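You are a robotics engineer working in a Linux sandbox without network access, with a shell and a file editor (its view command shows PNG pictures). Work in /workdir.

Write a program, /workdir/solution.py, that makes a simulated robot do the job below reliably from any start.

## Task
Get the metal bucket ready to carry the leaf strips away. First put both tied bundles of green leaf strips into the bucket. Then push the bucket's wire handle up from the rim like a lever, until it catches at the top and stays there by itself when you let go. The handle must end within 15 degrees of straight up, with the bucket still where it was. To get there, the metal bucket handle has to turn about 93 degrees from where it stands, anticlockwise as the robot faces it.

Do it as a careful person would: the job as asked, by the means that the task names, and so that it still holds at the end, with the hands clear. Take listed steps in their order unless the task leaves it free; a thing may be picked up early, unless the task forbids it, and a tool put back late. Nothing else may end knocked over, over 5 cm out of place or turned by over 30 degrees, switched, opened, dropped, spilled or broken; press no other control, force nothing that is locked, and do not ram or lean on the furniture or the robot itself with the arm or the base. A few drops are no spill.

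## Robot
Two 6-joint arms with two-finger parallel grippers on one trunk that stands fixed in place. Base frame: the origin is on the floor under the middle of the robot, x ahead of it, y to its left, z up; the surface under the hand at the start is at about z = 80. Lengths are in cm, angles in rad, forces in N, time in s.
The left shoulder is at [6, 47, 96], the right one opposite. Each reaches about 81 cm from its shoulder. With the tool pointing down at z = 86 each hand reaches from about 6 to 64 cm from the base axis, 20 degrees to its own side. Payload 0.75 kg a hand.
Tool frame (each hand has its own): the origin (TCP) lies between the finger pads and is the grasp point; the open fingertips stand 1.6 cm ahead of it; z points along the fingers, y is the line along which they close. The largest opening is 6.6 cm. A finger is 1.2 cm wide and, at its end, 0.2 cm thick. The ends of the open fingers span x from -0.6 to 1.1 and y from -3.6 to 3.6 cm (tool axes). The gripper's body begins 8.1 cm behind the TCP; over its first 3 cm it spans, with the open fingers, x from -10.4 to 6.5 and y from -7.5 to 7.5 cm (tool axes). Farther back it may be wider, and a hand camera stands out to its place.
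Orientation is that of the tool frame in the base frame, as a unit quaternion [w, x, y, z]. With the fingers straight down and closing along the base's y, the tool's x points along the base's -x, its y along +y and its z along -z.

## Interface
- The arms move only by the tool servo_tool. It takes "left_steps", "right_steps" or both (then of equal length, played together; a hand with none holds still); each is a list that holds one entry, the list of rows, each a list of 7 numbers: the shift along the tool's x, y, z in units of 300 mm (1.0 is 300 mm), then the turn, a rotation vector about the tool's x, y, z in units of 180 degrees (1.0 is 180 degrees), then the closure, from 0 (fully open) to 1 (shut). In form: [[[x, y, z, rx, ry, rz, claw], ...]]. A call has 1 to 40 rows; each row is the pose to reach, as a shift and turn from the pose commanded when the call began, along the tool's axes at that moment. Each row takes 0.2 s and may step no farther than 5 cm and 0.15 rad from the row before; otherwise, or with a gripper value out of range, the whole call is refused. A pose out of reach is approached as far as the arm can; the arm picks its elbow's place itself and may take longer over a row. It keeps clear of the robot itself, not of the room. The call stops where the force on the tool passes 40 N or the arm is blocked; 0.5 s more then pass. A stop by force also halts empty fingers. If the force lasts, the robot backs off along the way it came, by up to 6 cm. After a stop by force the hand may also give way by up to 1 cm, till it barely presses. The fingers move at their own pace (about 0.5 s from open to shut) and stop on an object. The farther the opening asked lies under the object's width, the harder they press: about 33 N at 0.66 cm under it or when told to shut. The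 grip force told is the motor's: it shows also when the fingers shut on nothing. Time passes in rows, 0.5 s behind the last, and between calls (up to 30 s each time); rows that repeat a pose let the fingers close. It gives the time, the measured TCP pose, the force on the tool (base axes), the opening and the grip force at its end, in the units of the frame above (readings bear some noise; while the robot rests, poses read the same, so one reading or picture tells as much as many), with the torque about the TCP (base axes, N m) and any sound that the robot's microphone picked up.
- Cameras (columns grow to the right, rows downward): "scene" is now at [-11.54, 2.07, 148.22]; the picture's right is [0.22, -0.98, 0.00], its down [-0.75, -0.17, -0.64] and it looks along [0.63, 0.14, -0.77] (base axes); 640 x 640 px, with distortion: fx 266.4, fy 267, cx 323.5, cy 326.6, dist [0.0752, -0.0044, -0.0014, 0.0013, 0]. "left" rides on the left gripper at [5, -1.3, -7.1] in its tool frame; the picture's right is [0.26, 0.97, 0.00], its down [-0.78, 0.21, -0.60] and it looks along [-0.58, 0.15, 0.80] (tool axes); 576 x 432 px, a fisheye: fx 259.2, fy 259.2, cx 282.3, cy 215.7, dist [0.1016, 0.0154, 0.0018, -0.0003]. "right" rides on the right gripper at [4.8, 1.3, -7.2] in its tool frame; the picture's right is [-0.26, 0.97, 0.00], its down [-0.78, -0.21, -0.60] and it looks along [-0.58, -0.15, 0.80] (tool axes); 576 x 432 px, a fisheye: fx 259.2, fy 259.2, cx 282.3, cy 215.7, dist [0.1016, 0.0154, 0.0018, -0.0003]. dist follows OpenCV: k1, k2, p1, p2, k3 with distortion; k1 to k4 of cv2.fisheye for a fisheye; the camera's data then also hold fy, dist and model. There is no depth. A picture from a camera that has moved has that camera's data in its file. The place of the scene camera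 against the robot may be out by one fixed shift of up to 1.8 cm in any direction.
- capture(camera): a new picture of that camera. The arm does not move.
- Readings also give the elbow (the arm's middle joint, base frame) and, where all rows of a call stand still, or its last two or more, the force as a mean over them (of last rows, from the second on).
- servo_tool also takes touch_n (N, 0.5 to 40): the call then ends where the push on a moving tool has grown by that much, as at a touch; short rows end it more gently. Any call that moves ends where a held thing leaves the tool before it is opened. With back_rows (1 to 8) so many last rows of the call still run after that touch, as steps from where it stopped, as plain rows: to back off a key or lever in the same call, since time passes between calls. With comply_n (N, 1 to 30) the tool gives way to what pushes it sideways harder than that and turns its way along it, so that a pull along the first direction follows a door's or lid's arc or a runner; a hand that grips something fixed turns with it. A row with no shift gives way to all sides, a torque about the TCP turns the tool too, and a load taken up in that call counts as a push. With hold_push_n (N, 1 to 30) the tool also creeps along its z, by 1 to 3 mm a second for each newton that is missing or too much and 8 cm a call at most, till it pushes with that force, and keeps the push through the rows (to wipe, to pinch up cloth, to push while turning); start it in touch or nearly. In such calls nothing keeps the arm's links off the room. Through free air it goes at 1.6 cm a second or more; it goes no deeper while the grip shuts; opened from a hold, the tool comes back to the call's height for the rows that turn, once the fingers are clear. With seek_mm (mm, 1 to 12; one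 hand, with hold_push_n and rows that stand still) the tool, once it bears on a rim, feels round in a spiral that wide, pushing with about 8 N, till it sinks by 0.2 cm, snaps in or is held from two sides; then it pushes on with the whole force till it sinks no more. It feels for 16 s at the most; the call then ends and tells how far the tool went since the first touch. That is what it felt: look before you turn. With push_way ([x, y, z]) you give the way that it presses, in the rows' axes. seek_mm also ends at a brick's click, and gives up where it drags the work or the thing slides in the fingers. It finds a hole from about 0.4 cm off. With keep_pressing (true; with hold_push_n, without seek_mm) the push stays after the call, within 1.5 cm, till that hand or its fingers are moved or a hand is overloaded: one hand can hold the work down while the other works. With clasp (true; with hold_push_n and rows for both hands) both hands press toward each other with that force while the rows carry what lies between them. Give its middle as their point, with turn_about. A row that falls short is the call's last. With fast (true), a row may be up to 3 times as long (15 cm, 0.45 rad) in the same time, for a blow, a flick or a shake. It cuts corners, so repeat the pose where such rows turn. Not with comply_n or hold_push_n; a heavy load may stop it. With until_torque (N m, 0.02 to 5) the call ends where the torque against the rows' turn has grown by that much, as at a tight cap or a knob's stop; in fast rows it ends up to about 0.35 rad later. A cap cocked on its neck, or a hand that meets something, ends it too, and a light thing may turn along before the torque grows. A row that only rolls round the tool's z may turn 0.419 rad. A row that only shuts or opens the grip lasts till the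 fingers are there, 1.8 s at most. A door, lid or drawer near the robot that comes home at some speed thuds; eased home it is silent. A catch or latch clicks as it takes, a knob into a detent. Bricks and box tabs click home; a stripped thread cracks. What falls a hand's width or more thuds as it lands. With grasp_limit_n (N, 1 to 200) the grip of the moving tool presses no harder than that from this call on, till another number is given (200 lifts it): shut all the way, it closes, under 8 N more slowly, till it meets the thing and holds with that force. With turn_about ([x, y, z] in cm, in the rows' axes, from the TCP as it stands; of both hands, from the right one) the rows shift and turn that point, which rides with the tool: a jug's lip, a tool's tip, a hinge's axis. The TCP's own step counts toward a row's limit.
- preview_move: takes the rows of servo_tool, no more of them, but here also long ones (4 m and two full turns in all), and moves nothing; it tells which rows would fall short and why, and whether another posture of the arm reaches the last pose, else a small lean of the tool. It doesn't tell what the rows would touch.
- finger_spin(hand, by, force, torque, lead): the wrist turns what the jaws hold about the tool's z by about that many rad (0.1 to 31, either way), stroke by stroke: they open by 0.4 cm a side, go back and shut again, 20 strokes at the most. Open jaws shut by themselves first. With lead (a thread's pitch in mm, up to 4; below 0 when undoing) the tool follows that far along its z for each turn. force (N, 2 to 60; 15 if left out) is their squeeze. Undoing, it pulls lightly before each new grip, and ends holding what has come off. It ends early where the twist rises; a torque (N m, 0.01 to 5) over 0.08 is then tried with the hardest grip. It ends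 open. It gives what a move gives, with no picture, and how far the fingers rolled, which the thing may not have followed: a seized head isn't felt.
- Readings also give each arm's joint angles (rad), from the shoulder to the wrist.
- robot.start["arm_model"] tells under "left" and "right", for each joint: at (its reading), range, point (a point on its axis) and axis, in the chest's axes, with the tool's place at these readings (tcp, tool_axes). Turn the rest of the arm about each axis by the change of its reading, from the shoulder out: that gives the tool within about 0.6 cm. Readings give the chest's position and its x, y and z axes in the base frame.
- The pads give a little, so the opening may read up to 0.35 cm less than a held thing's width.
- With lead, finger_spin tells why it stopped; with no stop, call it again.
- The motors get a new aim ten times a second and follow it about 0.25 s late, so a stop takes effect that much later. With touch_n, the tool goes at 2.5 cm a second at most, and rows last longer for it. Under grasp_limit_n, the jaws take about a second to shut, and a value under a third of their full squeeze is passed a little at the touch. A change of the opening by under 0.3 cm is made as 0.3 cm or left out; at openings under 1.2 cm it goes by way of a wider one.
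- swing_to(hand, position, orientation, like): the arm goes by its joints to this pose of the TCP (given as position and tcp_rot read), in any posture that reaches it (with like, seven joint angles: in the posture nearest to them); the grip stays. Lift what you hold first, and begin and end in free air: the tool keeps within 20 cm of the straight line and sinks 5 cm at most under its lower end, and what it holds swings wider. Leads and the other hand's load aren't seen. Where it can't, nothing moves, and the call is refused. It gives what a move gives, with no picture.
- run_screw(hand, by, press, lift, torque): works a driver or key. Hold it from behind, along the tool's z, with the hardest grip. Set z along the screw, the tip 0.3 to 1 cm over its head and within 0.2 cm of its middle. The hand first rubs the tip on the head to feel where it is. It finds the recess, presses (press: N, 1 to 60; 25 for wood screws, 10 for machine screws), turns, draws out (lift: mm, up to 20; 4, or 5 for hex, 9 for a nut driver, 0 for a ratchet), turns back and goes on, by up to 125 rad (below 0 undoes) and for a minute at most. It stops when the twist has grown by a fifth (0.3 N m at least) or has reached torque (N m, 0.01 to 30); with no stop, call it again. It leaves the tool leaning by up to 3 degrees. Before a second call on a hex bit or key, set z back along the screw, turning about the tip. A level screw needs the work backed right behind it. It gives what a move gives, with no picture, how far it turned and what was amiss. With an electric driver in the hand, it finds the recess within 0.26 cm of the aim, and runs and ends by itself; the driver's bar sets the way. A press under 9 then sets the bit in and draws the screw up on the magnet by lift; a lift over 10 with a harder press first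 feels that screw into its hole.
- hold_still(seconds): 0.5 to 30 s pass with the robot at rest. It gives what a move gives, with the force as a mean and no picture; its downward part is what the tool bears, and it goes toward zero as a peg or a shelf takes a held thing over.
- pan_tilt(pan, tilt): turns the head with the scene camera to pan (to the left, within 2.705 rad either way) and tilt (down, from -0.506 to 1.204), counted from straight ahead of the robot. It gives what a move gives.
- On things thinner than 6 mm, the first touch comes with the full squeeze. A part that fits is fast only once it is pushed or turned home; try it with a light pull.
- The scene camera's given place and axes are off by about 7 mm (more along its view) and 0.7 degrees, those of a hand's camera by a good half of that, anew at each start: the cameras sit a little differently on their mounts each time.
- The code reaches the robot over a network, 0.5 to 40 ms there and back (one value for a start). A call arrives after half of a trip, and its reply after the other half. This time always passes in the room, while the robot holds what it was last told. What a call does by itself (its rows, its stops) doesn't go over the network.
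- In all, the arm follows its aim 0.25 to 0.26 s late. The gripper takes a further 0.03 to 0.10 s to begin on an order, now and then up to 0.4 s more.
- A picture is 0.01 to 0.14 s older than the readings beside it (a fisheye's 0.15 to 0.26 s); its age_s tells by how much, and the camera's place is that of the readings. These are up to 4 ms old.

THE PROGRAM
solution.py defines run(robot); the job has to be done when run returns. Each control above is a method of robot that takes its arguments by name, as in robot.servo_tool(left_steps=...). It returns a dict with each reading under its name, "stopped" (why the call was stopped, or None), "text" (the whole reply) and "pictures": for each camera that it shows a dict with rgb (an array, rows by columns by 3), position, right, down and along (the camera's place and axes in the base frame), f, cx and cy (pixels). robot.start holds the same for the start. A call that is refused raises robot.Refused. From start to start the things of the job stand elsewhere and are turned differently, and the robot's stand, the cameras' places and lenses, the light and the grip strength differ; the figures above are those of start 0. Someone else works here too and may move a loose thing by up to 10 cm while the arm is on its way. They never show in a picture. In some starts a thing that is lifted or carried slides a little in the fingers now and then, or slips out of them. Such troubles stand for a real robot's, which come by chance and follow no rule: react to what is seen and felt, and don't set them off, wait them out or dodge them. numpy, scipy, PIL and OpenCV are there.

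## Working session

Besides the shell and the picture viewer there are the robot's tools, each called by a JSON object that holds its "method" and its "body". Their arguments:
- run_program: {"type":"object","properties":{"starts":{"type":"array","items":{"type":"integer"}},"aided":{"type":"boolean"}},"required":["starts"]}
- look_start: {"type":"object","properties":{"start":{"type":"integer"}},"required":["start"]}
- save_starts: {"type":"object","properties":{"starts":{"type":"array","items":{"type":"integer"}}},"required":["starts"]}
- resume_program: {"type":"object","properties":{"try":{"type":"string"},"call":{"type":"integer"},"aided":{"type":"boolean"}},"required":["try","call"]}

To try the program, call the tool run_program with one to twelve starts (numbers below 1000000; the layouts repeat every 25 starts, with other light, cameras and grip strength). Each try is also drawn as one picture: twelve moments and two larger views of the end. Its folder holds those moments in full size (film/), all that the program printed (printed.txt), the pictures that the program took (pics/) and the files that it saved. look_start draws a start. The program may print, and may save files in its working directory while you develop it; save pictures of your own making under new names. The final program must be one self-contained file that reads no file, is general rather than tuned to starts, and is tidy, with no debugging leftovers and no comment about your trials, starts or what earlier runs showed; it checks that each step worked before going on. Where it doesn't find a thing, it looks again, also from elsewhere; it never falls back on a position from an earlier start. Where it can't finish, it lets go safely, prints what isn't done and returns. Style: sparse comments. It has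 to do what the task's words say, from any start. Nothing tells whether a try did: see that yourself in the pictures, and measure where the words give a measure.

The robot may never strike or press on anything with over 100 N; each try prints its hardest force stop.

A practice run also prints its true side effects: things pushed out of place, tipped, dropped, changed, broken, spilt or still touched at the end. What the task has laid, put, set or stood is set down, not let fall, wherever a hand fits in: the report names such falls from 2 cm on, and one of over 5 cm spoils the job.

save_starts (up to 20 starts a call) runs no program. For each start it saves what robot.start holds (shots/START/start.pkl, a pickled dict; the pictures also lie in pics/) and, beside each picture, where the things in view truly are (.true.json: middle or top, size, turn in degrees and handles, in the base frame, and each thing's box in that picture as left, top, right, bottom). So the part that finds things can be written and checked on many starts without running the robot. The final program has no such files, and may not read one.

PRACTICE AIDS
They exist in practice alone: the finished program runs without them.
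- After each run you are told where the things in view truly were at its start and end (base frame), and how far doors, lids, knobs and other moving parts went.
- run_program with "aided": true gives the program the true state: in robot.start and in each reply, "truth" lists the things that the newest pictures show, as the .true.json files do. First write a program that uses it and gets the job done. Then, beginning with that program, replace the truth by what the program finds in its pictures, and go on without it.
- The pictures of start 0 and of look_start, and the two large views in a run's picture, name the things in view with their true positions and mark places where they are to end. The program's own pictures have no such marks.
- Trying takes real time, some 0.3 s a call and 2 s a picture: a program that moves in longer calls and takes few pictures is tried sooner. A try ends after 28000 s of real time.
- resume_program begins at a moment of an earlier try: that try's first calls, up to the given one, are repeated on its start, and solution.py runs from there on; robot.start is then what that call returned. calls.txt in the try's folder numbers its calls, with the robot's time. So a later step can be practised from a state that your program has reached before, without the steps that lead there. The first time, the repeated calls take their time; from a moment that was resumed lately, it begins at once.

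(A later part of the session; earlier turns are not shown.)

```bash
cd /workdir && cat src/b_vision.py && cat src/x_exp.py && cat src/y_exp.py
```

```text
# ---------------------------------------------------------------- pictures

class View:
    """A picture with its camera, and maps of how green and how grey it is beside the bench."""

    def __init__(self, picture, wood=None, shift=0.0):
        self.lens = picture
        self.eye = np.asarray(picture["position"], float) + shift
        self.axes = Rotation.from_matrix(
            np.array([picture[k] for k in ("right", "down", "along")]).T).as_matrix()
        rgb = cv2.GaussianBlur(np.asarray(picture["rgb"], np.float32), (0, 0), 0.8)
        r, g, b = np.moveaxis(np.log(rgb + 10), -1, 0)
        self.light = np.log(rgb.mean(-1) + 40)
        self.shown = (rgb.max(-1) > 6).astype(np.float32)
        self.wood = self.bench_tint(g - r, b - g) if wood is None else wood
        u, v = g - r - self.wood[0], b - g - self.wood[1]
        self.green = np.clip(np.minimum(2.4 * u - 1.7 * v, 4.5 * u), 0, 1).astype(np.float32)
        self.grey = np.clip(2.0 * u + 2.7 * v, 0, 1).astype(np.float32)

    def bench_tint(self, u, v):
        pixels = self.project(np.stack(grid(range(32, 50), range(-60, 61), BENCH_Z), -1))
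        pixels = pixels[self.sample(self.shown, pixels) > 0.5]
        u, v = self.sample(u, pixels), self.sample(v, pixels)
        brown = u < np.percentile(u, 15) + 0.06
        return np.median(u[brown]), np.median(v[brown])

    def project(self, points):
        x, y, z = np.moveaxis((points - self.eye) @ self.axes, -1, 0)
        lens = self.lens
        k = lens.get("dist", np.zeros(5))
        if lens.get("model") == "fisheye":
            r = np.hypot(x, y) + 1e-9
            t = np.arctan2(r, z)
            scale = t * np.polyval([k[3], k[2], k[1], k[0], 1], t * t) / r
            x, y = x * scale, y * scale
        else:
            z = np.maximum(z, 0.4 * np.hypot(x, y))
            x, y = x / z, y / z
            r = x * x + y * y
            scale = np.polyval([k[4], k[1], k[0], 1], r)
            x, y = (x * scale + 2 * k[2] * x * y + k[3] * (r + 2 * x * x),
                    y * scale + 2 * k[3] * x * y + k[2] * (r + 2 * y * y))
        return np.stack([lens["f"] * x + lens["cx"], lens.get("fy", lens["f"]) * y + lens["cy"]], -1)

    @staticmethod
    def sample(image, pixels):
        return ndimage.map_coordinates(image, [pixels[..., 1], pixels[..., 0]], order=1)

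    def cover(self, points, margin=2):
        """Leave out what a convex body with these points hides."""
        hull = cv2.convexHull(np.rint(self.project(points)).astype(np.int32))
        cv2.fillConvexPoly(self.shown, hull, 0)
        cv2.polylines(self.shown, [hull], True, 0, 2 * margin)

    def across(self, pose, points, tangents):
        """Pixels of an outline and its normals there, which point out of the body."""
        pixels = self.project(placed(pose, points))
        run = unit(self.project(placed(pose, points + 0.05 * tangents)) - pixels)
        return pixels, np.stack([-run[..., 1], run[..., 0]], -1)


def snap(view, image, outline, pose_of, start, mean, spread, reaches, step):
    """Pull a model's outline onto the edges where image falls by more than step.

    Returns the model's parameters and the share of its visible outline that lies on an edge.
    """
    x, share = np.array(start, float), 0.0
    for reach in reaches:
        pose = pose_of(x)
        points, tangents = outline((view.eye - pose[0]) @ pose[1])
        pixels, normals = view.across(pose, points, tangents)
        offsets = np.arange(-reach - 2, reach + 2.1, 0.5)
        probes = pixels[:, None] + offsets[:, None] * normals[:, None]
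        values, shown = view.sample(image, probes), view.sample(view.shown, probes) > 0.99
        fall = sum(values[:, k:k - 8] - np.roll(values, k, 1)[:, 8:] for k in range(3)) / 3
        fall *= shown[:, :-8] & shown[:, 8:]
        offsets = offsets[4:-4]
        best = (fall * (1 - 0.4 * (offsets / reach) ** 2)).argmax(1)
        found = (fall.max(1) > step) & (abs(offsets[best]) < reach)
        if found.sum() < 10:
            return x, 0.0
        edges = (pixels + offsets[best, None] * normals)[found]
        points, normals = points[found], normals[found]

        def misses(y):
            return ((view.project(placed(pose_of(y), points)) - edges) * normals).sum(-1)

        def residuals(y):
            miss = misses(y)
            return np.r_[miss / np.sqrt(1 + abs(miss) / (0.2 * reach)) / 3, (y - mean) / spread]

        x = least_squares(residuals, x, x_scale=spread, max_nfev=15).x
        share = (abs(misses(x)) < 0.6 * reach).sum() / max(shown.all(1).sum(), found.sum())
        view.debug = (points, normals, edges)
    return x, share


def polyline(corners, spacing):
    points, tangents = [], []
    for a, b in corners:
        count = max(2, int(norm(b - a) / spacing))
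        points.append(a + (b - a) * (np.arange(count)[:, None] + 0.5) / count)
        tangents.append(np.tile(unit(b - a), (count, 1)))
    return np.vstack(points), np.vstack(tangents)

import pickle
LOG=[]
np.set_printoptions(precision=2,suppress=True,linewidth=200)
def quat_R(q): return Rotation.from_quat([q[1],q[2],q[3],q[0]]).as_matrix()
def clearance(side,q,c,opening=6.6,load=None):
    F=links(side,q)
    P=[placed(F[k],s) for k,s in LINK_SHAPES.items()]+[placed(F['tool'],finger_shape(opening))]
    if load is not None: P.append(placed(F['tool'],load))
    P=np.concatenate(P,-2)
    return np.where(joint_room(q)>0,bucket_gap(P,c).min(-1),-5)
class Arm:
    def __init__(s,robot,side):
        s.r=robot;s.side=side;s.last=robot.start
        s.p,s.R=s.meas();s.claw=0
    def meas(s): return np.array(s.last[s.side+'_position']),quat_R(s.last[s.side+'_tcp_rot'])
    def play(s,poses,claw=None,tag='',**kw):
        if claw is not None:s.claw=claw
        while poses:
            part,poses=poses[:40],poses[40:]
            rows=[[float(x) for x in (*(s.R.T@(p-s.p)/30),*(to_vec(s.R.T@R)/np.pi),s.claw)] for p,R in part]
            o=s.r.servo_tool(**{s.side+'_steps':[rows]},**kw);s.last=o;LOG.append(o);o['cmd']=(s.side,part)
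            s.p,s.R=part[-1];p,R=s.meas()
            extra=[l for l in o['text'].split('\n') if not l.startswith(('left_','right_','chest','head','time')) and 'allow' not in l]
            print(len(LOG),tag,o['time'],'cmd',s.p.round(1),'err',(p-s.p).round(2),np.degrees(to_vec(R@s.R.T)).round(1),'F',o[s.side+'_force'],'w',o[s.side+'_width'],o['stopped'] or '',*extra)
            if o['stopped'] or 'out of reach' in o['text']: raise StopIteration
        return o
    def go(s,p,R=None,step=3,hold=0,**kw):
        R=s.R if R is None else R
        d=np.array(p,float)-s.p;w=to_vec(s.R.T@R)
        n=int(max(1,np.ceil(np.linalg.norm(d)/step),np.ceil(np.linalg.norm(w)/0.12)))
        return s.play([(s.p+d*k/n,s.R@from_vec(w*k/n)) for k in list(range(1,n+1))+[n]*hold],**kw)
    def path(s,qs,step=3,**kw):
        a=joints(s.side,s.p,s.R);out=[]
        for b in qs:
            for n in range(1,200):
                p,R=links(s.side,np.linspace(a,b,n+1))['tool']
                if norm(np.diff(p,axis=0)).max()<step and norm(to_vec(np.swapaxes(R[:-1],1,2)@R[1:])).max()<.13 and abs(b-a).max()/n<.2: break
            out+=list(zip(p[1:],R[1:]));a=b
        return s.play(out,**kw)
    def route(s,b,c,load=None,**kw):
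        a=joints(s.side,s.p,s.R)
        m=min(4,clearance(s.side,np.array([a,b]),c,load=load).min()-.3)
        assert m>.5,(m,a,b)
        free=lambda x,y:clearance(s.side,np.linspace(x,y,40),c,load=load).min()>m
        if free(a,b): return s.path([b],**kw)
        rng=np.random.default_rng(0);V=a+(b-a)*rng.random((400,6))+rng.normal(0,.3,(400,6))
        for v in V[np.argsort(norm(V-a)+norm(V-b))]:
            if links(s.side,v)['tool'][0][2]>100 and free(a,v) and free(v,b): return s.path([v,b],**kw)
        assert 0
    def grip(s,claw,n=3,**kw): return s.play([(s.p,s.R)]*n,claw=claw,**kw)
def cap(robot,c):
    o=robot.capture(camera=c);LOG.append(o)
    if 'truth' in o: print('   ',len(LOG),c,*[(t['name'][-6:],t['centre'],t.get('yaw',t.get('now')),t.get('tilt'),t.get('foot_top_z')) for t in o['truth'] if 'bu' in t['name'] and t.get('foot_top_z')!=[80,82.6]])
    return o
def entry(c,load,opening=5):
    az=bearing(c-SHOULDER['left'][:2]);dr,th=grid(np.arange(-18,7,1.),np.arange(-5,80,5)*DEG)
    zs=np.arange(126,85,-2.)
    Q=np.array([joints('left',np.r_[c,z]+dr[:,None]*heading(az),tool_axes(az,th)) for z in zs])
    C=np.array([clearance('left',q,c,opening,load) for q in Q])
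    low=placed(links('left',Q)['tool'],load)[...,2].min(-1)
    cost=np.exp(-(np.minimum(C,5)-2));cost[C<.5]=1e4
    T=.05*(dr[:,None]-dr)**2+.05*((th[:,None]-th)/5/DEG)**2
    acc=cost[0]+1e4*(low[0]<110);back=[]
    for k in range(1,len(zs)):
        M=acc[:,None]+T;back.append(M.argmin(0));acc=M.min(0)+cost[k]
        j=acc.argmin()
        if low[k,j]<82.4: break
    idx=[j]
    for b in back[::-1]: idx.append(b[idx[-1]])
    idx=idx[::-1];K=np.arange(len(idx))
    print('entry',dr[idx],th[idx]/DEG,C[K,idx],low[K,idx][-1])
    return Q[K,idx],low[K,idx][-1]
def run(robot):
    try: main(robot)
    finally: pickle.dump([robot.start]+LOG,open('log.pkl','wb'))
def main(robot):
    L=Arm(robot,'left');A=Arm(robot,'right')
    T=robot.start['truth']
    c=np.array([t for t in T if t['name']=='metal bucket'][0]['centre'][:2])
    Bs=sorted([t for t in T if 'bundle' in t['name']],key=lambda t:-t['centre'][1])
    for i,b in enumerate(Bs[:1]):
        yaw=np.radians((b['yaw']+90)%180-90);d=heading(yaw)
        R=tool_axes(yaw,-35*DEG);p=np.array(b['centre'])+d*6.3;p[2]=82.0
        load=(placed(bundle_pose(np.r_[b['centre'][:2],yaw]),BUNDLE_SHAPE)-p)@R
        Q,low=entry(c,load)
        L.route(joints('left',p+UP*7,R),c,tag='pre');cap(robot,'left');cap(robot,'scene')
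        L.go(p,step=1.5,hold=1,tag='at');cap(robot,'left')
        L.grip(1,grasp_limit_n=15,tag='grip');cap(robot,'left')
        L.go(p+[0,0,6],tag='lift');cap(robot,'left')
        L.go(p+[0,0,20],tool_axes(yaw,0),tag='lift');cap(robot,'left')
        L.route(Q[0],c,load,tag='over');cap(robot,'left');cap(robot,'scene')
        L.path(Q[1:8],step=2,tag='in');cap(robot,'left');cap(robot,'scene')
        L.path(Q[8:],step=1.5,tag='in');cap(robot,'left');cap(robot,'scene')
        L.go(L.p-UP*(low-79.8),step=.5,tag='down');cap(robot,'left')
        L.grip(0.2,tag='open');cap(robot,'left')
        L.path(Q[::-1],step=2,tag='out');cap(robot,'left')
        L.route(joints('left',np.array([30,40,112.]),tool_axes(-.3,0)),c,tag='home');cap(robot,'left');cap(robot,'scene')
    psi=-25*DEG;H=np.r_[c,HINGE_Z]
    def pose(phi,depth):
        f=1-phi/HANDLE_REST
        R=tool_axes(65*DEG,(80-25*f)*DEG,np.pi)
        return H+wire_point(phi,psi)-R@[.9+.31*depth+.26,0,TIP-depth],R
    p,R=pose(HANDLE_REST,.55);out=-heading(65*DEG)
    A.route(joints('right',p+out*4+UP*10,tool_axes(65*DEG,70*DEG,np.pi)),c,claw=1,tag='look');cap(robot,'right');cap(robot,'scene')
    A.go(p+out*3-UP*3,R,tag='pre');cap(robot,'right')
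    A.go(p-UP*3,R,step=1,tag='under');cap(robot,'right')
    A.go(p-UP*.5,R,step=1,tag='under');cap(robot,'right');cap(robot,'scene')
    for a,dep in [(88,.55),(82,.5),(76,.5),(70,.7),(60,1.8),(45,2.5),(30,2.5),(20,2.5),(15,2.5),(10,2.5),(5,2.5),(0,2.5),(-5,2.5)]:
        A.go(*pose(a*DEG,dep),step=.6,tag=f'a{a}');cap(robot,'right')
    cap(robot,'scene')
    A.go(A.p-A.R[:,2]*6+[0,-3,0],step=1,tag='back');cap(robot,'right');cap(robot,'scene')
```

```bash
cd /workdir && cat fing.py && cat feas.py && cat fake.py && cat tab.py && ls runs runs/006*
```

```text
exec(open('src/a_geo.py').read()+open('src/b_vision.py').read())
import pickle
np.set_printoptions(precision=3,suppress=True,linewidth=200)
def quat_R(q): return Rotation.from_quat([q[1],q[2],q[3],q[0]]).as_matrix()
def model(s,w):
    xa,xb,th,ax,ay,bx,by,y0=s;P=[];T=[]
    for sd in (1,-1):
        h=w/2+y0
        c=np.array([[xa+3*ax,h+th+3*ay,TIP-3],[xa,h+th,TIP],[xa,h,TIP],[xb,h,TIP],[xb+3*bx,h+3*by,TIP-3]])*[1,sd,1]
        for (i,j),n in (((0,1),15),((2,3),8),((3,4),15)):
            P.append(c[i]+(c[j]-c[i])*np.linspace(.1,.9,n)[:,None]);T.append(np.tile(sd*unit(c[j]-c[i]),(n,1)))
    return np.vstack(P),np.vstack(T)
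s=np.array([.85,-.35,.2,.25,.38,-.35,0.05,0])
V=[]
for n in range(25):
    d=pickle.load(open(f'shots/{n}/start.pkl','rb'))
    for c in ('left','right'):
        v=View(d['pictures'][c]);R=quat_R(d[c+'_tcp_rot']);v.eye=(v.eye-d[c+'_position'])@R;v.axes=R.T@v.axes;v.w=d[c+'_width'];v.im=v.grey-v.light;V.append(v)
for it in range(4):
    X=[];D=[];SH=[]
    for v in V:
        P,T=model(s,v.w);G=np.stack(grid(*[np.arange(-1.05,1.1,.15)]*3),-1)
        px,nm=v.across((G,np.eye(3)),P,T);sc=(v.sample(v.im,px-3*nm)-v.sample(v.im,px+3*nm)).clip(-.8,.8).mean(1)
        x,sh=snap(v,v.im,lambda e:(P,T),lambda x:(x,np.eye(3)),G[sc.argmax()],0,np.ones(3)*.5,(8,4,3),.15)
        p,n_,e=v.debug;idx=[norm(P-q).argmin() for q in p];X.append(x);D.append((idx,n_,e));SH.append(sh)
    def res(z):
        Xs=z[8:].reshape(-1,3)
        return np.concatenate([((v.project(model(z[:8],v.w)[0][i]+x)-e)*n_).sum(1) for v,x,(i,n_,e) in zip(V,Xs,D)]+[z[8:]/.3*.5,[z[7]*300]])
    SP=np.zeros((sum(len(d[0]) for d in D)+151,158));k=0
    for j,d in enumerate(D): SP[k:k+len(d[0]),:8]=1;SP[k:k+len(d[0]),8+3*j:11+3*j]=1;k+=len(d[0])
    SP[k:k+150,8:]=np.eye(150);SP[-1,7]=1
    r=least_squares(res,np.r_[s,np.ravel(X)],loss='cauchy',max_nfev=25,jac_sparsity=SP,x_scale='jac',tr_options=dict(atol=1e-10,btol=1e-10,maxiter=2000));s=r.x[:8];X=r.x[8:].reshape(-1,3)
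    print(s,np.median(abs(r.fun)),min(SH),X[::2].mean(0),X[1::2].mean(0),X.std(0),abs(X).max(0))

print(np.round(SH,2))
ims=[]
for j in list(np.argsort(SH)[:2])+[29,33]:
    v=V[j];im=cv2.resize(v.lens['rgb'][...,::-1],None,fx=2,fy=2,interpolation=cv2.INTER_CUBIC)
    for u in v.project(model(s,v.w)[0]+X[j]): cv2.circle(im,tuple(((u+.5)*2).astype(int)),1,(0,0,255),-1)
    for u in v.project(finger_shape(v.w)+X[j]): cv2.circle(im,tuple(((u+.5)*2).astype(int)),2,(0,255,255),-1)
    ims.append(im[220:600,220:920])
cv2.imwrite('v/a.png',np.vstack([np.hstack(ims[i*2:i*2+2]) for i in range(2)]))
import sys,json;sys.path.insert(0,'src')
from a_geo import *
JOINT_LOW[5]=-3;JOINT_HIGH[5]=3
def boxd(P,c,h): return norm(np.maximum(abs(P-c)-h,0))
for s in range(25):
    T=json.load(open(f'shots/{s}/pics/000_scene.true.json'))['things']
    c=np.array([t for t in T if t['name']=='metal bucket'][0]['centre'][:2]);out=[]
    for b in [t for t in T if 'bundle' in t['name']]:
        e,tau,lean=grid([0,np.pi],np.arange(0,45,5)*DEG,np.arange(-25,26,5)*DEG)
        yaw=b['yaw']*DEG+e
        R=turn(2,yaw)@turn(0,lean)@turn(1,np.pi+tau);p=np.array(b['centre'])+heading(yaw)*5.8-R[...,2]*.9
        g=9
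        for dz in (0,5):
            q=joints('left',p+UP*dz,R);F=links('left',q)
            P=np.concatenate([placed(F[k],sh) for k,sh in LINK_SHAPES.items()]+[placed(F['tool'],finger_shape(6))],-2)
            d=np.minimum(bucket_gap(P,c),np.minimum(boxd(P,np.r_[c+[30.5,35.5],82.5],[16,12,2.5])+1,boxd(P,np.r_[c+[30.5,35.5],86],[11.5,9,6.5])))
            d=np.minimum(d.min(-1),placed(F['tool'],LINK_SHAPES['tool'])[...,2].min(-1)-80)
            g=np.minimum(g,np.where(joint_room(q)>0,d,-1))
        o=f"{b['centre'][:2]} {b['yaw']:5.0f}:"
        for L in (0,10,25):
            ok=(g>2)&(abs(lean)<=L*DEG+.01);o+=' %3d'%(round(tau[ok].max()/DEG) if ok.any() else -1)
        out.append(o)
    print('%2d'%s,'D%.0f'%norm(c-[6,47]),*out,sep=' | ')
import pickle,json,sys,runpy,numpy as np
S=runpy.run_path('solution.py')
class R:
    def __init__(s,n):
        s.start=pickle.load(open(f'shots/{n}/start.pkl','rb'));s.start['truth']=json.load(open(f'shots/{n}/pics/000_scene.true.json'))['things'];s.o=dict(s.start)
    def capture(s,camera): return {}
    def servo_tool(s,**kw):
        s.o=dict(s.o)
        for sd in ('left','right'):
            if sd+'_steps' in kw:
                r=np.array(kw[sd+'_steps'][0][-1]);M=S['quat_R'](s.o[sd+'_tcp_rot'])
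                s.o[sd+'_position']=s.o[sd+'_position']+M@r[:3]*30
                s.o[sd+'_tcp_rot']=np.roll(S['Rotation'].from_matrix(M@S['from_vec'](r[3:6]*np.pi)).as_quat(),1)
        return s.o
S['main'](R(int(sys.argv[1])))
import sys;sys.path.insert(0,'src')
from a_geo import *
np.set_printoptions(precision=1,suppress=True,linewidth=200)
def clear(q,c,opening=5):
    F=links('left',q)
    P=np.concatenate([placed(F[k],s) for k,s in LINK_SHAPES.items()]+[placed(F['tool'],finger_shape(opening))],-2)
    return bucket_gap(P,c).min(-1)
C=np.array(list(itertools.product((-.5,.5),repeat=3)))*BUNDLE
for c in [(36,3),(36,-2),(41,-2),(46,-2),(41,-7),(41,-12)]:
    c=np.array(c,float);az=bearing(c-SHOULDER['left'][:2]);print(c)
    for tau in (40,30,20,10,0,-20,-30,-40):
        R=tool_axes(0,-tau*DEG);sg=1 if tau>=0 else -1
        p=np.array([sg*5.8,0,0])-R[:,2]*.9
        load=(C-p)@R
        dr,dl,th,ro=grid(np.arange(-6,8,1.),[-2,0,2],np.arange(-5,60,5)*DEG,np.array([-160,-120,-90,-60,-30,0,30,60,90,120,160])*DEG)
        A=tool_axes(az,th,ro);P=np.r_[c,0]+dr[:,None]*heading(az)+dl[:,None]*heading(az+np.pi/2)
        P[:,2]=FLOOR_Z-placed((P,A),load)[...,2].min(-1)
        q=joints('left',P,A);lg=bucket_gap(placed((P,A),load),c).min(-1)
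        ok=np.flatnonzero((joint_room(q)>0)&(lg>1)&(norm(placed((P,A),load)[...,:2]-c).max(-1)<10.5))
        if not len(ok): print('  ',tau,'none');continue
        g=np.minimum(clear(q[ok],c),lg[ok]+.5);i=ok[g.argmax()]
        print('  ',tau,'gap %.1f'%g.max(),'dr',dr[i],dl[i],'pitch',round(th[i]/DEG),'roll',round(ro[i]/DEG),'z %.1f'%P[i,2],'elbow %.2f'%q[i,2])
runs:
003_start0
004_start0
004_start16
005_start0
005_start16
006_start14
006_start16

runs/006_start14:
calls.txt
film
film.png
log.pkl
pics
printed.txt
solution.py

runs/006_start16:
calls.txt
film
film.png
log.pkl
pics
printed.txt
solution.py
```

View /workdir/start0/pics/000_scene.png

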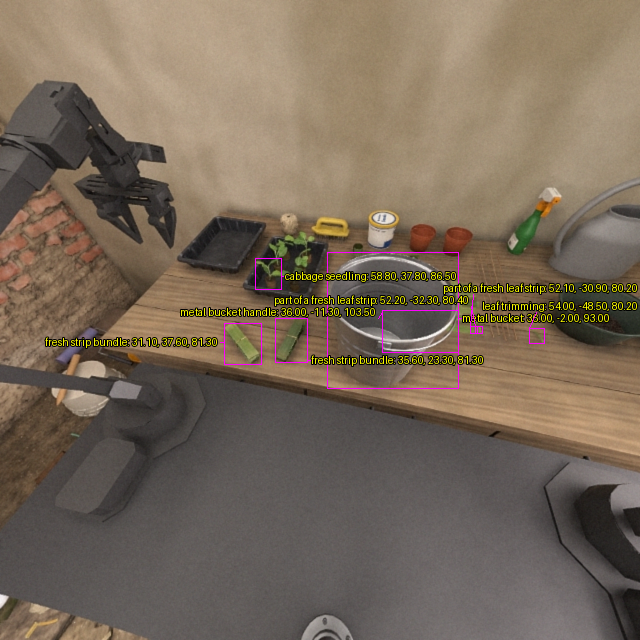

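View /workdir/runs/006_start16/film.png

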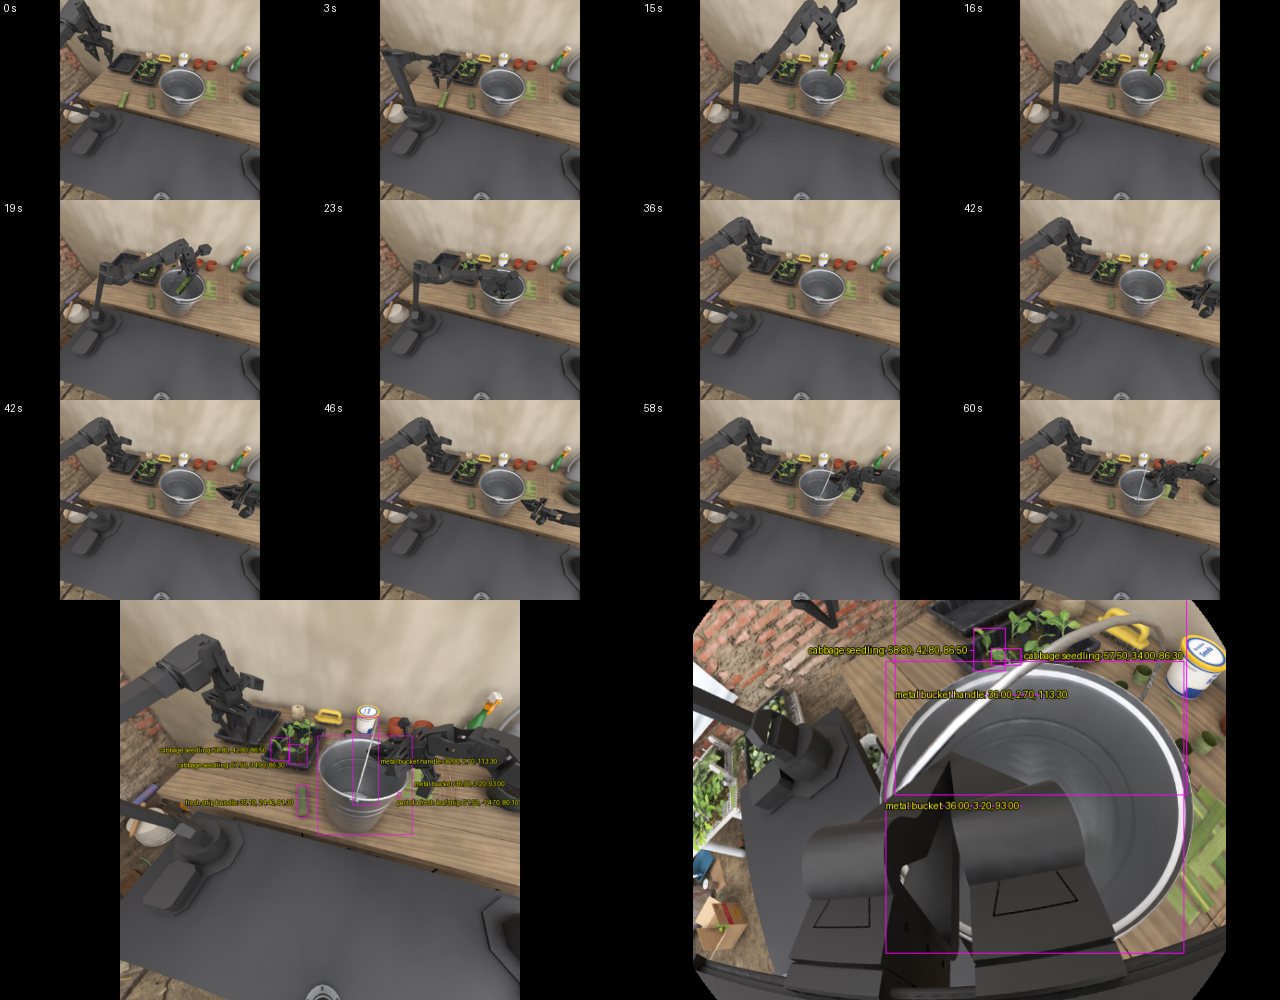

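```bash
cd /workdir && cat runs/006_start16/printed.txt | cut -c1-220; ls runs/006_start16/pics | head -100; cat shots/0/pics/000_scene.true.json | head -c 3000
```

```text
entry [4. 4. 4. 4. 4. 4. 4. 4. 4. 4. 4. 4. 4. 4. 4. 4.] [50. 50. 45. 40. 35. 35. 30. 30. 30. 30. 30. 30. 30. 30. 30. 30.] [ 9.85  8.83  9.28  9.91 10.22  9.61  9.19  8.54  7.73  6.91  6.32  6.05  5.46  5.02  4.66  4.39] 
1 pre 2.9 cmd [35.1 47.4 89. ] err [ 0.21 -0.04  0.59] [-0.2 -0.8 -0.3] F [2.6, -0.5, 5.1] w 6.61 
    2 left ('bucket', [36.0, 3.0, 93.0], 0.0, 0, [80.0, 106.0]) ('handle', [36.0, -6.3, 103.5], 93.0, None, None)
    3 scene ('bucket', [36.0, 3.0, 93.0], 0.0, 0, [80.0, 106.0]) ('handle', [36.0, -6.3, 103.5], 93.0, None, None)
4 at 4.8 cmd [35.1 47.4 82. ] err [ 0.44 -0.    0.46] [ 0.2 -0.7  0. ] F [2.5, 1.2, 6.4] w 6.61 
    5 left ('bucket', [36.0, 3.0, 93.0], 0.0, 0, [80.0, 106.0]) ('handle', [36.0, -6.3, 103.5], 93.0, None, None)
6 grip 7.5 cmd [35.1 47.4 82. ] err [ 0.45 -0.    0.44] [ 0.2 -0.7  0. ] F [4.2, 1.6, 6.4] w 3.34 
    7 left ('bucket', [36.0, 3.0, 93.0], 0.0, 0, [80.0, 106.0]) ('handle', [36.0, -6.3, 103.5], 93.0, None, None)
8 lift 8.5 cmd [35.1 47.4 88. ] err [-0.27 -0.07 -0.95] [-0.2  1.7  0.1] F [-1.3, -0.2, -9.9] w 3.34 
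    9 left ('bundle', [28.1, 46.2, 86.2], 12.0, 2, [84.6, 87.9]) ('bucket', [36.0, 3.0, 93.0], 0.0, 0, [80.0, 106.0]) ('handle', [36.0, -6.3, 103.5], 93.0, None, None)
10 lift 10.3 cmd [ 35.1  47.4 102. ] err [ 0.14 -0.   -0.48] [-0.3  1.6 -0.1] F [11.1, 2.0, 1.7] w 3.34 
    11 left ('bundle', [30.4, 46.7, 96.8], 12.0, 33, [91.3, 102.3]) ('bucket', [36.0, 3.0, 93.0], 0.0, 0, [80.0, 106.0]) ('handle', [36.0, -6.3, 103.5], 93.0, None, None)
12 over 15.5 cmd [ 38.3  -0.3 126. ] err [-0.09  0.03 -0.42] [1.  0.2 0.3] F [-13.1, 19.6, -18.7] w 3.34 
    13 left ('bundle', [38.6, -0.8, 118.3], -48.0, 83, [110.2, 126.4]) ('bucket', [36.0, 3.0, 93.0], 0.0, 0, [80.0, 106.0]) ('handle', [36.0, -6.3, 103.5], 93.0, None, None)
    14 scene ('bundle', [38.6, -0.8, 118.3], -48.0, 83, [110.2, 126.4]) ('bucket', [36.0, 3.0, 93.0], 0.0, 0, [80.0, 106.0]) ('handle', [36.0, -6.3, 103.5], 93.0, None, None)
15 in 18.9 cmd [ 38.3  -0.3 112. ] err [ 0.17 -0.53 -2.16] [ 2.3  0.8 -0.2] F [16.2, -25.0, 12.1] w 3.34 
    16 left ('bundle', [37.5, 0.9, 102.9], -55.0, 62, [95.3, 110.6]) ('bucket', [36.0, 3.0, 93.0], 0.0, 0, [80.0, 106.0]) ('handle', [36.0, -6.3, 103.5], 93.0, None, None)
    17 scene ('bundle', [37.5, 0.9, 102.9], -55.0, 61, [95.2, 110.6]) ('bucket', [36.0, 3.0, 93.0], 0.0, 0, [80.0, 106.0]) ('handle', [36.0, -6.3, 103.5], 93.0, None, None)
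18 in 22.7 cmd [38.3 -0.3 96. ] err [ 0.04 -0.11 -0.26] [ 0.8 -0.2 -0.4] F [3.3, -5.5, 4.9] w 3.34 
    19 left ('bundle', [37.4, 1.2, 88.8], -57.0, 63, [81.1, 96.6]) ('bucket', [36.0, 3.0, 93.0], 0.0, 0, [80.0, 106.0]) ('handle', [36.0, -6.3, 103.5], 93.0, None, None)
    20 scene ('bundle', [37.4, 1.2, 88.8], -57.0, 63, [81.1, 96.6]) ('bucket', [36.0, 3.0, 93.0], 0.0, 0, [80.0, 106.0]) ('handle', [36.0, -6.3, 103.5], 93.0, None, None)
21 down 24.4 cmd [38.3 -0.3 93.6] err [ 0.25 -0.41  1.32] [-1.1 -1.3  0. ] F [5.4, -7.7, 12.6] w 3.34 
    22 left ('bundle', [37.5, 0.9, 88.1], -56.0, 62, [80.4, 95.8]) ('bucket', [36.0, 3.0, 93.0], 0.0, 0, [80.0, 106.0]) ('handle', [36.0, -6.3, 103.5], 93.0, None, None)
23 open 25.8 cmd [38.3 -0.3 93.6] err [ 0.11 -0.04  0.18] [ 0.3 -0.7 -0. ] F [1.2, -1.9, 4.7] w 5.24 
    24 left ('bundle', [37.3, 2.0, 81.7], -50.0, 0, [80.4, 83.0]) ('bucket', [36.0, 3.0, 93.0], 0.0, 0, [80.0, 106.0]) ('handle', [36.0, -6.3, 103.5], 93.0, None, None)
25 out 32.5 cmd [ 38.3  -0.3 126. ] err [-0.   -0.1  -0.41] [ 0.8 -0.2  0. ] F [-11.9, 19.9, -20.0] w 5.24 
    26 left ('bundle', [37.3, 2.0, 81.7], -50.0, 0, [80.4, 83.0]) ('bucket', [36.0, 3.0, 93.0], 0.0, 0, [80.0, 106.0]) ('handle', [36.0, -6.3, 103.5], 93.0, None, None)
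27 home 36.3 cmd [ 30.  40. 112.] err [ 0.65 -0.41 -0.4 ] [ 0.3  0.3 -0.3] F [12.2, -4.5, 6.4] w 5.24 
    28 left ('bundle', [37.3, 2.0, 81.7], -50.0, 0, [80.4, 83.0]) ('bucket', [36.0, 3.0, 93.0], 0.0, 0, [80.0, 106.0]) ('handle', [36.0, -6.3, 103.5], 93.0, None, None)
    29 scene ('bundle', [37.3, 2.0, 81.7], -50.0, 0, [80.4, 83.0]) ('bucket', [36.0, 3.0, 93.0], 0.0, 0, [80.0, 106.0]) ('handle', [36.0, -6.3, 103.5], 93.0, None, None)
30 look 41.5 cmd [ 27.6 -15.  112.2] err [ 0.29  0.2  -0.64] [-1.2 -0.2  0.2] F [9.2, 8.0, 4.2] w 0.0 
    31 right ('bundle', [37.3, 2.0, 81.7], -50.0, 0, [80.4, 83.0]) ('bucket', [36.0, 3.0, 93.0], 0.0, 0, [80.0, 106.0]) ('handle', [36.0, -6.3, 103.5], 93.0, None, None)
    32 scene ('bundle', [37.3, 2.0, 81.7], -50.0, 0, [80.4, 83.0]) ('bucket', [36.0, 3.0, 93.0], 0.0, 0, [80.0, 106.0]) ('handle', [36.0, -6.3, 103.5], 93.0, None, None)
33 pre 43.2 cmd [ 28.  -14.1  99.2] err [ 0.52 -0.19  0.22] [-0.3 -0.8 -0.1] F [1.6, 1.1, 7.7] w 0.0 
    34 right ('bundle', [37.3, 2.0, 81.7], -50.0, 0, [80.4, 83.0]) ('bucket', [36.0, 3.0, 93.0], 0.0, 0, [80.0, 106.0]) ('handle', [36.0, -6.3, 103.5], 93.0, None, None)
35 under 44.3 cmd [ 29.3 -11.4  99.2] err [ 0.04 -0.38 -0.25] [-0.4 -0.2 -0. ] F [-7.0, -9.1, 1.3] w 0.0 
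    36 right ('bundle', [37.3, 2.0, 81.7], -50.0, 0, [80.4, 83.0]) ('bucket', [36.0, 3.0, 93.0], 0.0, 0, [80.0, 106.0]) ('handle', [36.0, -6.3, 103.5], 93.0, None, None)
37 under 45.5 cmd [ 29.3 -11.4 101.7] err [ 0.12 -0.23 -1.41] [-1.6  0.5 -0.2] F [0.4, -0.8, -12.0] w 0.0 
    38 right ('bundle', [37.3, 2.0, 81.7], -50.0, 0, [80.4, 83.0]) ('bucket', [36.0, 3.0, 93.0], 0.0, 0, [80.0, 106.0]) ('handle', [36.0, -6.3, 103.5], 93.0, None, None)
    39 scene ('bundle', [37.3, 2.0, 81.7], -50.0, 0, [80.4, 83.0]) ('bucket', [36.0, 3.0, 93.0], 0.0, 0, [80.0, 106.0]) ('handle', [36.0, -6.3, 103.5], 93.0, None, None)
40 a88 46.8 cmd [ 29.3 -11.4 103.4] err [ 0.02 -0.14 -1.41] [-1.8  0.4  0.2] F [0.4, -0.7, -10.6] w 0.0 
    41 right ('bundle', [37.3, 2.0, 81.7], -50.0, 0, [80.4, 83.0]) ('bucket', [36.0, 3.0, 93.0], 0.0, 0, [80.0, 106.0]) ('handle', [36.0, -6.3, 103.5], 93.0, None, None)
42 a82 47.9 cmd [ 29.3 -11.3 104.8] err [ 0.02 -0.18 -1.47] [-1.7  0.7 -0.3] F [2.6, -1.3, -12.1] w 0.0 
    43 right ('bundle', [37.3, 2.0, 81.7], -50.0, 0, [80.4, 83.0]) ('bucket', [36.0, 3.0, 93.0], 0.0, 0, [80.0, 106.0]) ('handle', [36.0, -6.3, 103.9], 90.7, None, None)
44 a76 49.1 cmd [ 29.2 -11.1 106.2] err [ 0.16 -0.14 -1.6 ] [-1.8  0.5 -0.5] F [1.9, -1.0, -11.2] w 0.0 
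    45 right ('bundle', [37.3, 2.0, 81.7], -50.0, 0, [80.4, 83.0]) ('bucket', [36.0, 3.0, 93.0], 0.0, 0, [80.0, 106.0]) ('handle', [36.0, -6.2, 104.8], 84.8, None, None)
46 a70 50.3 cmd [ 29.3 -10.6 107.5] err [ 0.19 -0.1  -1.32] [-1.7  0.3 -0.4] F [2.1, -4.6, -8.5] w 0.0 
    47 right ('bundle', [37.3, 2.1, 81.7], -51.0, 0, [80.4, 83.0]) ('bucket', [36.0, 3.1, 93.0], 0.0, 0, [80.0, 106.0]) ('handle', [36.0, -6.0, 106.0], 77.3, None, None)
48 a60 51.6 cmd [ 29.7  -8.8 108.9] err [-0.08 -0.28 -0.31] [-0.5  0.1  0.1] F [-4.9, -11.4, -3.9] w 0.0 
    49 right ('bundle', [37.3, 2.3, 81.7], -51.0, 0, [80.4, 83.0]) ('bucket', [36.0, 3.2, 93.0], -1.0, 0, [80.0, 106.0]) ('handle', [35.9, -5.0, 108.2], 63.3, None, None)
50 a45 53.4 cmd [ 29.9  -6.3 111.2] err [ 0.09 -0.29 -0.47] [-0.4 -0.4 -0.2] F [-7.8, -10.6, -3.6] w 0.0 
    51 right ('bundle', [37.3, 2.3, 81.7], -51.0, 0, [80.4, 83.0]) ('bucket', [36.0, 3.2, 93.0], -1.0, 0, [80.0, 106.0]) ('handle', [35.9, -3.5, 110.4], 46.4, None, None)
52 a30 55.2 cmd [ 29.8  -3.7 113.3] err [ 0.09 -0.26 -0.41] [-0.8 -0.1 -0.1] F [-6.0, -11.4, -7.0] w 0.0 
    53 right ('bundle', [37.3, 2.3, 81.7], -51.0, 0, [80.4, 83.0]) ('bucket', [36.0, 3.2, 93.0], -1.0, 0, [80.0, 106.0]) ('handle', [36.0, -1.3, 112.1], 29.6, None, None)
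54 a20 56.6 cmd [ 29.8  -1.7 114.3] err [ 0.08 -0.22 -0.49] [-0.8 -0.4 -0.2] F [-5.6, -12.7, -7.7] w 0.0 
    55 right ('bundle', [37.3, 2.3, 81.7], -51.0, 0, [80.4, 83.0]) ('bucket', [36.0, 3.2, 93.0], -1.0, 0, [80.0, 106.0]) ('handle', [36.0, 0.2, 112.8], 19.1, None, None)
56 a15 57.6 cmd [ 29.7  -0.6 114.7] err [ 0.05 -0.19 -0.52] [-0.9 -0.4 -0.1] F [-5.8, -12.3, -8.4] w 0.0 
    57 right ('bundle', [37.3, 2.3, 81.7], -51.0, 0, [80.4, 83.0]) ('bucket', [36.0, 3.2, 93.0], -1.0, 0, [80.0, 106.0]) ('handle', [36.0, 1.0, 113.0], 13.7, None, None)
58 a10 58.5 cmd [ 29.7   0.5 114.9] err [ 0.11 -0.21 -0.47] [-0.8 -0.3  0. ] F [-7.2, -13.9, -8.9] w 0.0 
    59 right ('bundle', [37.3, 2.3, 81.7], -51.0, 0, [80.4, 83.0]) ('bucket', [36.0, 3.2, 93.0], -1.0, 0, [80.0, 106.0]) ('handle', [36.0, 1.9, 113.2], 8.4, None, None)
60 a5 59.6 cmd [ 29.7   1.6 115.1] err [ 0.29 -0.2  -0.51] [-0.6 -0.3  0.4] F [-6.2, -13.1, -9.7] w 0.0 
    61 right ('bundle', [37.3, 2.3, 81.7], -51.0, 0, [80.4, 83.0]) ('bucket', [36.0, 3.2, 93.0], -1.0, 0, [80.0, 106.0]) ('handle', [36.0, 2.7, 113.3], 3.3, None, None)
62 a0 60.4 cmd [ 29.7   2.7 115.1] err [ 0.3  -1.29 -0.56] [ 0.6 -0.9  0.5] F [-5.6, -13.7, -8.3] w 0.0  right hand out of reach, approached as far as the arm can: row 1 (row 1: joint 6 at its end (1 is at the shoulder);
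Traceback (most recent call last):
  File "solution.py", line 227, in run
    try: main(robot)
         ~~~~^^^^^^^
  File "solution.py", line 262, in main
    A.go(*pose(a*DEG,dep),step=.6,tag=f'a{a}');cap(robot,'right')
    ~~~~^^^^^^^^^^^^^^^^^^^^^^^^^^^^^^^^^^^^^^
  File "solution.py", line 184, in go
    return s.play([(s.p+d*k/n,s.R@from_vec(w*k/n)) for k in list(range(1,n+1))+[n]*hold],**kw)
           ~~~~~~^^^^^^^^^^^^^^^^^^^^^^^^^^^^^^^^^^^^^^^^^^^^^^^^^^^^^^^^^^^^^^^^^^^^^^^^^^^^^
  File "solution.py", line 178, in play
    if o['stopped'] or 'out of reach' in o['text']: raise StopIteration
                                                    ^^^^^^^^^^^^^^^^^^^
StopIteration
000_left.json
000_left.png
000_right.json
000_right.png
000_scene.json
000_scene.png
002_left.json
002_left.png
003_scene.json
003_scene.png
005_left.json
005_left.png
007_left.json
007_left.png
010_left.json
010_left.png
012_left.json
012_left.png
015_left.json
015_left.png
016_scene.json
016_scene.png
018_left.json
018_left.png
019_scene.json
019_scene.png
021_left.json
021_left.png
022_scene.json
022_scene.png
024_left.json
024_left.png
026_left.json
026_left.png
029_left.json
029_left.png
031_left.json
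031_left.png
032_scene.json
032_scene.png
035_right.json
035_right.png
036_scene.json
036_scene.png
038_right.json
038_right.png
040_right.json
040_right.png
042_right.json
042_right.png
043_scene.json
043_scene.png
045_right.json
045_right.png
047_right.json
047_right.png
049_right.json
049_right.png
051_right.json
051_right.png
054_right.json
054_right.png
056_right.json
056_right.png
058_right.json
058_right.png
060_right.json
060_right.png
063_right.json
063_right.png
065_right.json
065_right.png
067_right.json
067_right.png
{"time_s": 0.0, "things": [{"name": "fresh strip bundle", "centre": [31.1, 37.6, 81.3], "size": [16.0, 3.6, 2.6], "yaw": -129.0, "tilt": 0, "foot_top_z": [80.0, 82.6], "box": [224, 323, 261, 364]}, {"name": "metal bucket", "centre": [36.0, -2.0, 93.0], "size": [28.0, 27.6, 26.0], "yaw": 0.0, "tilt": 0, "foot_top_z": [80.0, 106.0], "box": [327, 252, 458, 388]}, {"name": "fresh strip bundle", "centre": [35.6, 23.3, 81.3], "size": [16.0, 3.6, 2.6], "yaw": 173.0, "tilt": 0, "foot_top_z": [80.0, 82.6], "box": [275, 318, 307, 362]}, {"name": "metal bucket handle", "centre": [36.0, -11.3, 103.5], "handles": [[36.0, -16.6, 103.2]], "moves": "turns", "axis": [1.0, 0.0, 0.0], "pivot": [36.0, -2.0, 104.0], "now": 93.0, "shut_open": [93.0, -93.0], "box": [382, 310, 458, 352]}, {"name": "leaf trimming", "centre": [54.0, -48.5, 80.2], "size": [5.6, 0.9, 0.5], "yaw": 25.0, "tilt": 0, "foot_top_z": [80.0, 80.5], "box": [529, 328, 544, 343]}, {"name": "part of a fresh leaf strip", "centre": [52.2, -32.3, 80.4], "moves": "turns", "axis": [1.0, 0.05, 0.0], "pivot": [52.2, -31.6, 80.3], "now": -3.8, "shut_open": [0.0, 45.0], "box": [475, 326, 482, 333]}, {"name": "cabbage seedling", "centre": [58.8, 37.8, 86.5], "size": [5.0, 8.2, 12.5], "yaw": 0.0, "tilt": 0, "foot_top_z":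 [80.3, 92.8], "box": [255, 258, 281, 289]}, {"name": "part of a fresh leaf strip", "centre": [52.1, -30.9, 80.2], "moves": "turns", "axis": [1.0, 0.05, 0.0], "pivot": [52.1, -30.2, 80.1], "now": -3.8, "shut_open": [0.0, 45.0], "box": [470, 326, 477, 333]}]}
```

```bash
cd /workdir && cat > mont.py <<'E'
import sys,cv2,numpy as np
def mont(ims,cols=3,out='v/a.png',w=None):
    if w: ims=[cv2.resize(i,(w,int(i.shape[0]*w/i.shape[1])),interpolation=cv2.INTER_AREA) for i in ims]
    H=max(i.shape[0] for i in ims);W=max(i.shape[1] for i in ims)
    ims=[np.pad(i,((0,H-i.shape[0]),(0,W-i.shape[1]),(0,0))) for i in ims]
    while len(ims)%cols: ims.append(ims[0]*0)
    cv2.imwrite(out,np.vstack([np.hstack(ims[i:i+cols]) for i in range(0,len(ims),cols)]))
if __name__=='__main__':
    mont([cv2.imread(f) for f in sys.argv[2:]],int(sys.argv[1]))
E
P=runs/006_start16/pics; python mont.py 3 $P/000_left.png $P/002_left.png $P/005_left.png $P/010_left.png $P/015_left.png $P/018_left.png $P/026_left.png $P/035_right.png $P/042_right.png
```

```text
(no output)
```

View /workdir/v/a.png

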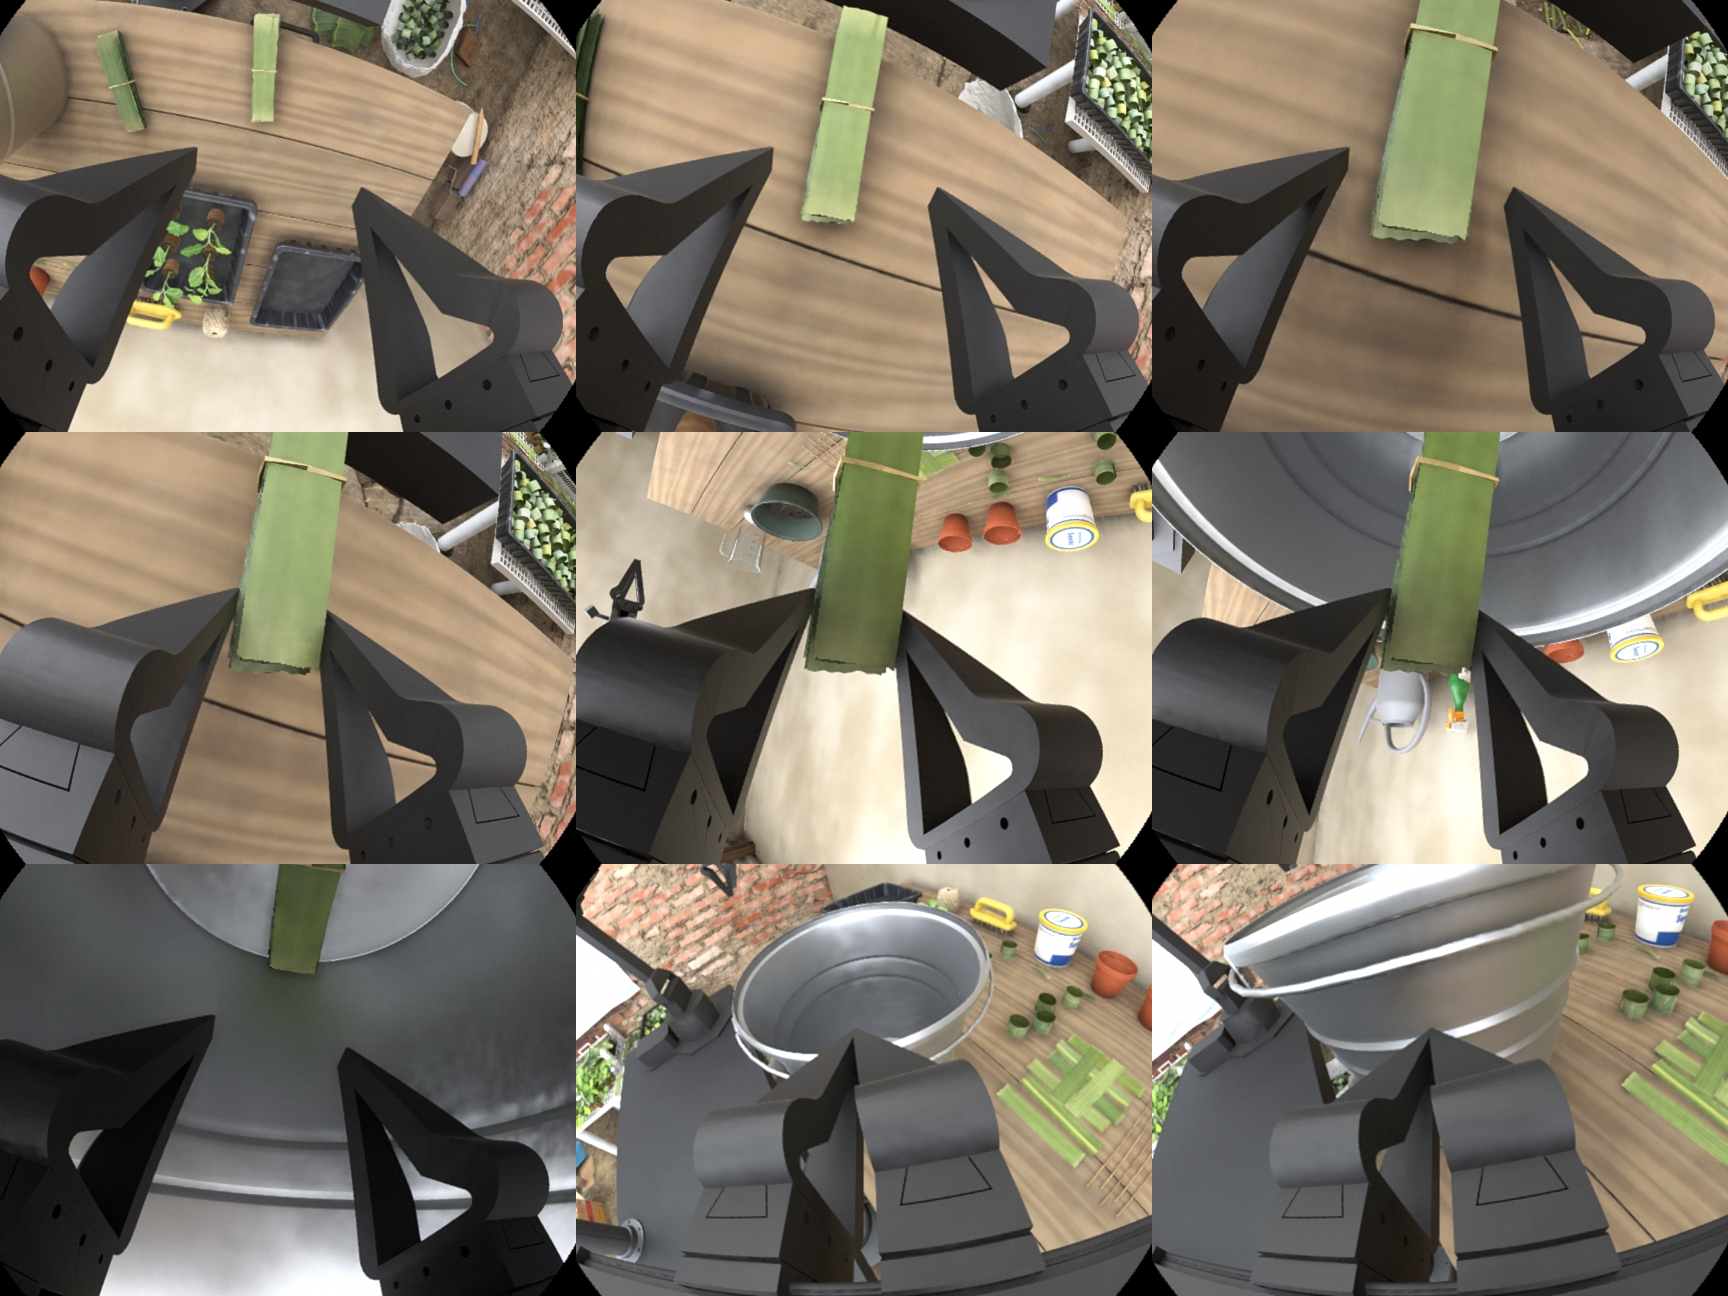

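```bash
cd /workdir && ls runs/006_start14/pics | grep right.png | tr '\n' ' '; python - <<'E'
import cv2
from mont import mont
a=cv2.imread('runs/006_start16/pics/035_right.png')[10:240,130:450]
b=cv2.imread('runs/006_start14/pics/035_right.png')
import glob
fs=sorted(glob.glob('runs/006_start14/pics/*right.png'))
b=cv2.imread(fs[1])[10:240,130:450]
mont([cv2.resize(i,None,fx=3,fy=3,interpolation=cv2.INTER_CUBIC) for i in (a,b)],2)
E
cat camerr.py
```

```text
000_right.png 035_right.png 038_right.png 040_right.png 042_right.png 045_right.png 047_right.png 049_right.png 051_right.png 054_right.png 056_right.png 058_right.png 061_right.png 063_right.png 065_right.png 067_right.png 069_right.png 072_right.png 075_right.png from kin import *
import pickle,json
from scipy.optimize import least_squares
np.set_printoptions(precision=1,suppress=True,linewidth=200)
def corners(t):
    return np.array(t['centre'])+(np.array(list(itertools.product((-.5,.5),repeat=3)))*t['size'])@Rz(np.radians(t['yaw'])).T
for s in range(25):
    d=pickle.load(open(f'shots/{s}/start.pkl','rb'));out=[]
    for cam in ('scene','left'):
        c=d['pictures'][cam]
        for t in json.load(open(f'shots/{s}/pics/000_{cam}.true.json'))['things']:
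            if 'bundle' in t['name']:
                uv=project(c,corners(t));b=np.r_[uv.min(0),uv.max(0)]
                e=np.array(t['box'])-b
                out.append(cam[0]+str((e[:2]+e[2:])/2))
    print(s,d['pictures']['scene']['f'],d['pictures']['left']['f'],d['pictures']['left']['model'],d['pictures']['left']['rgb'].shape,*out)
```

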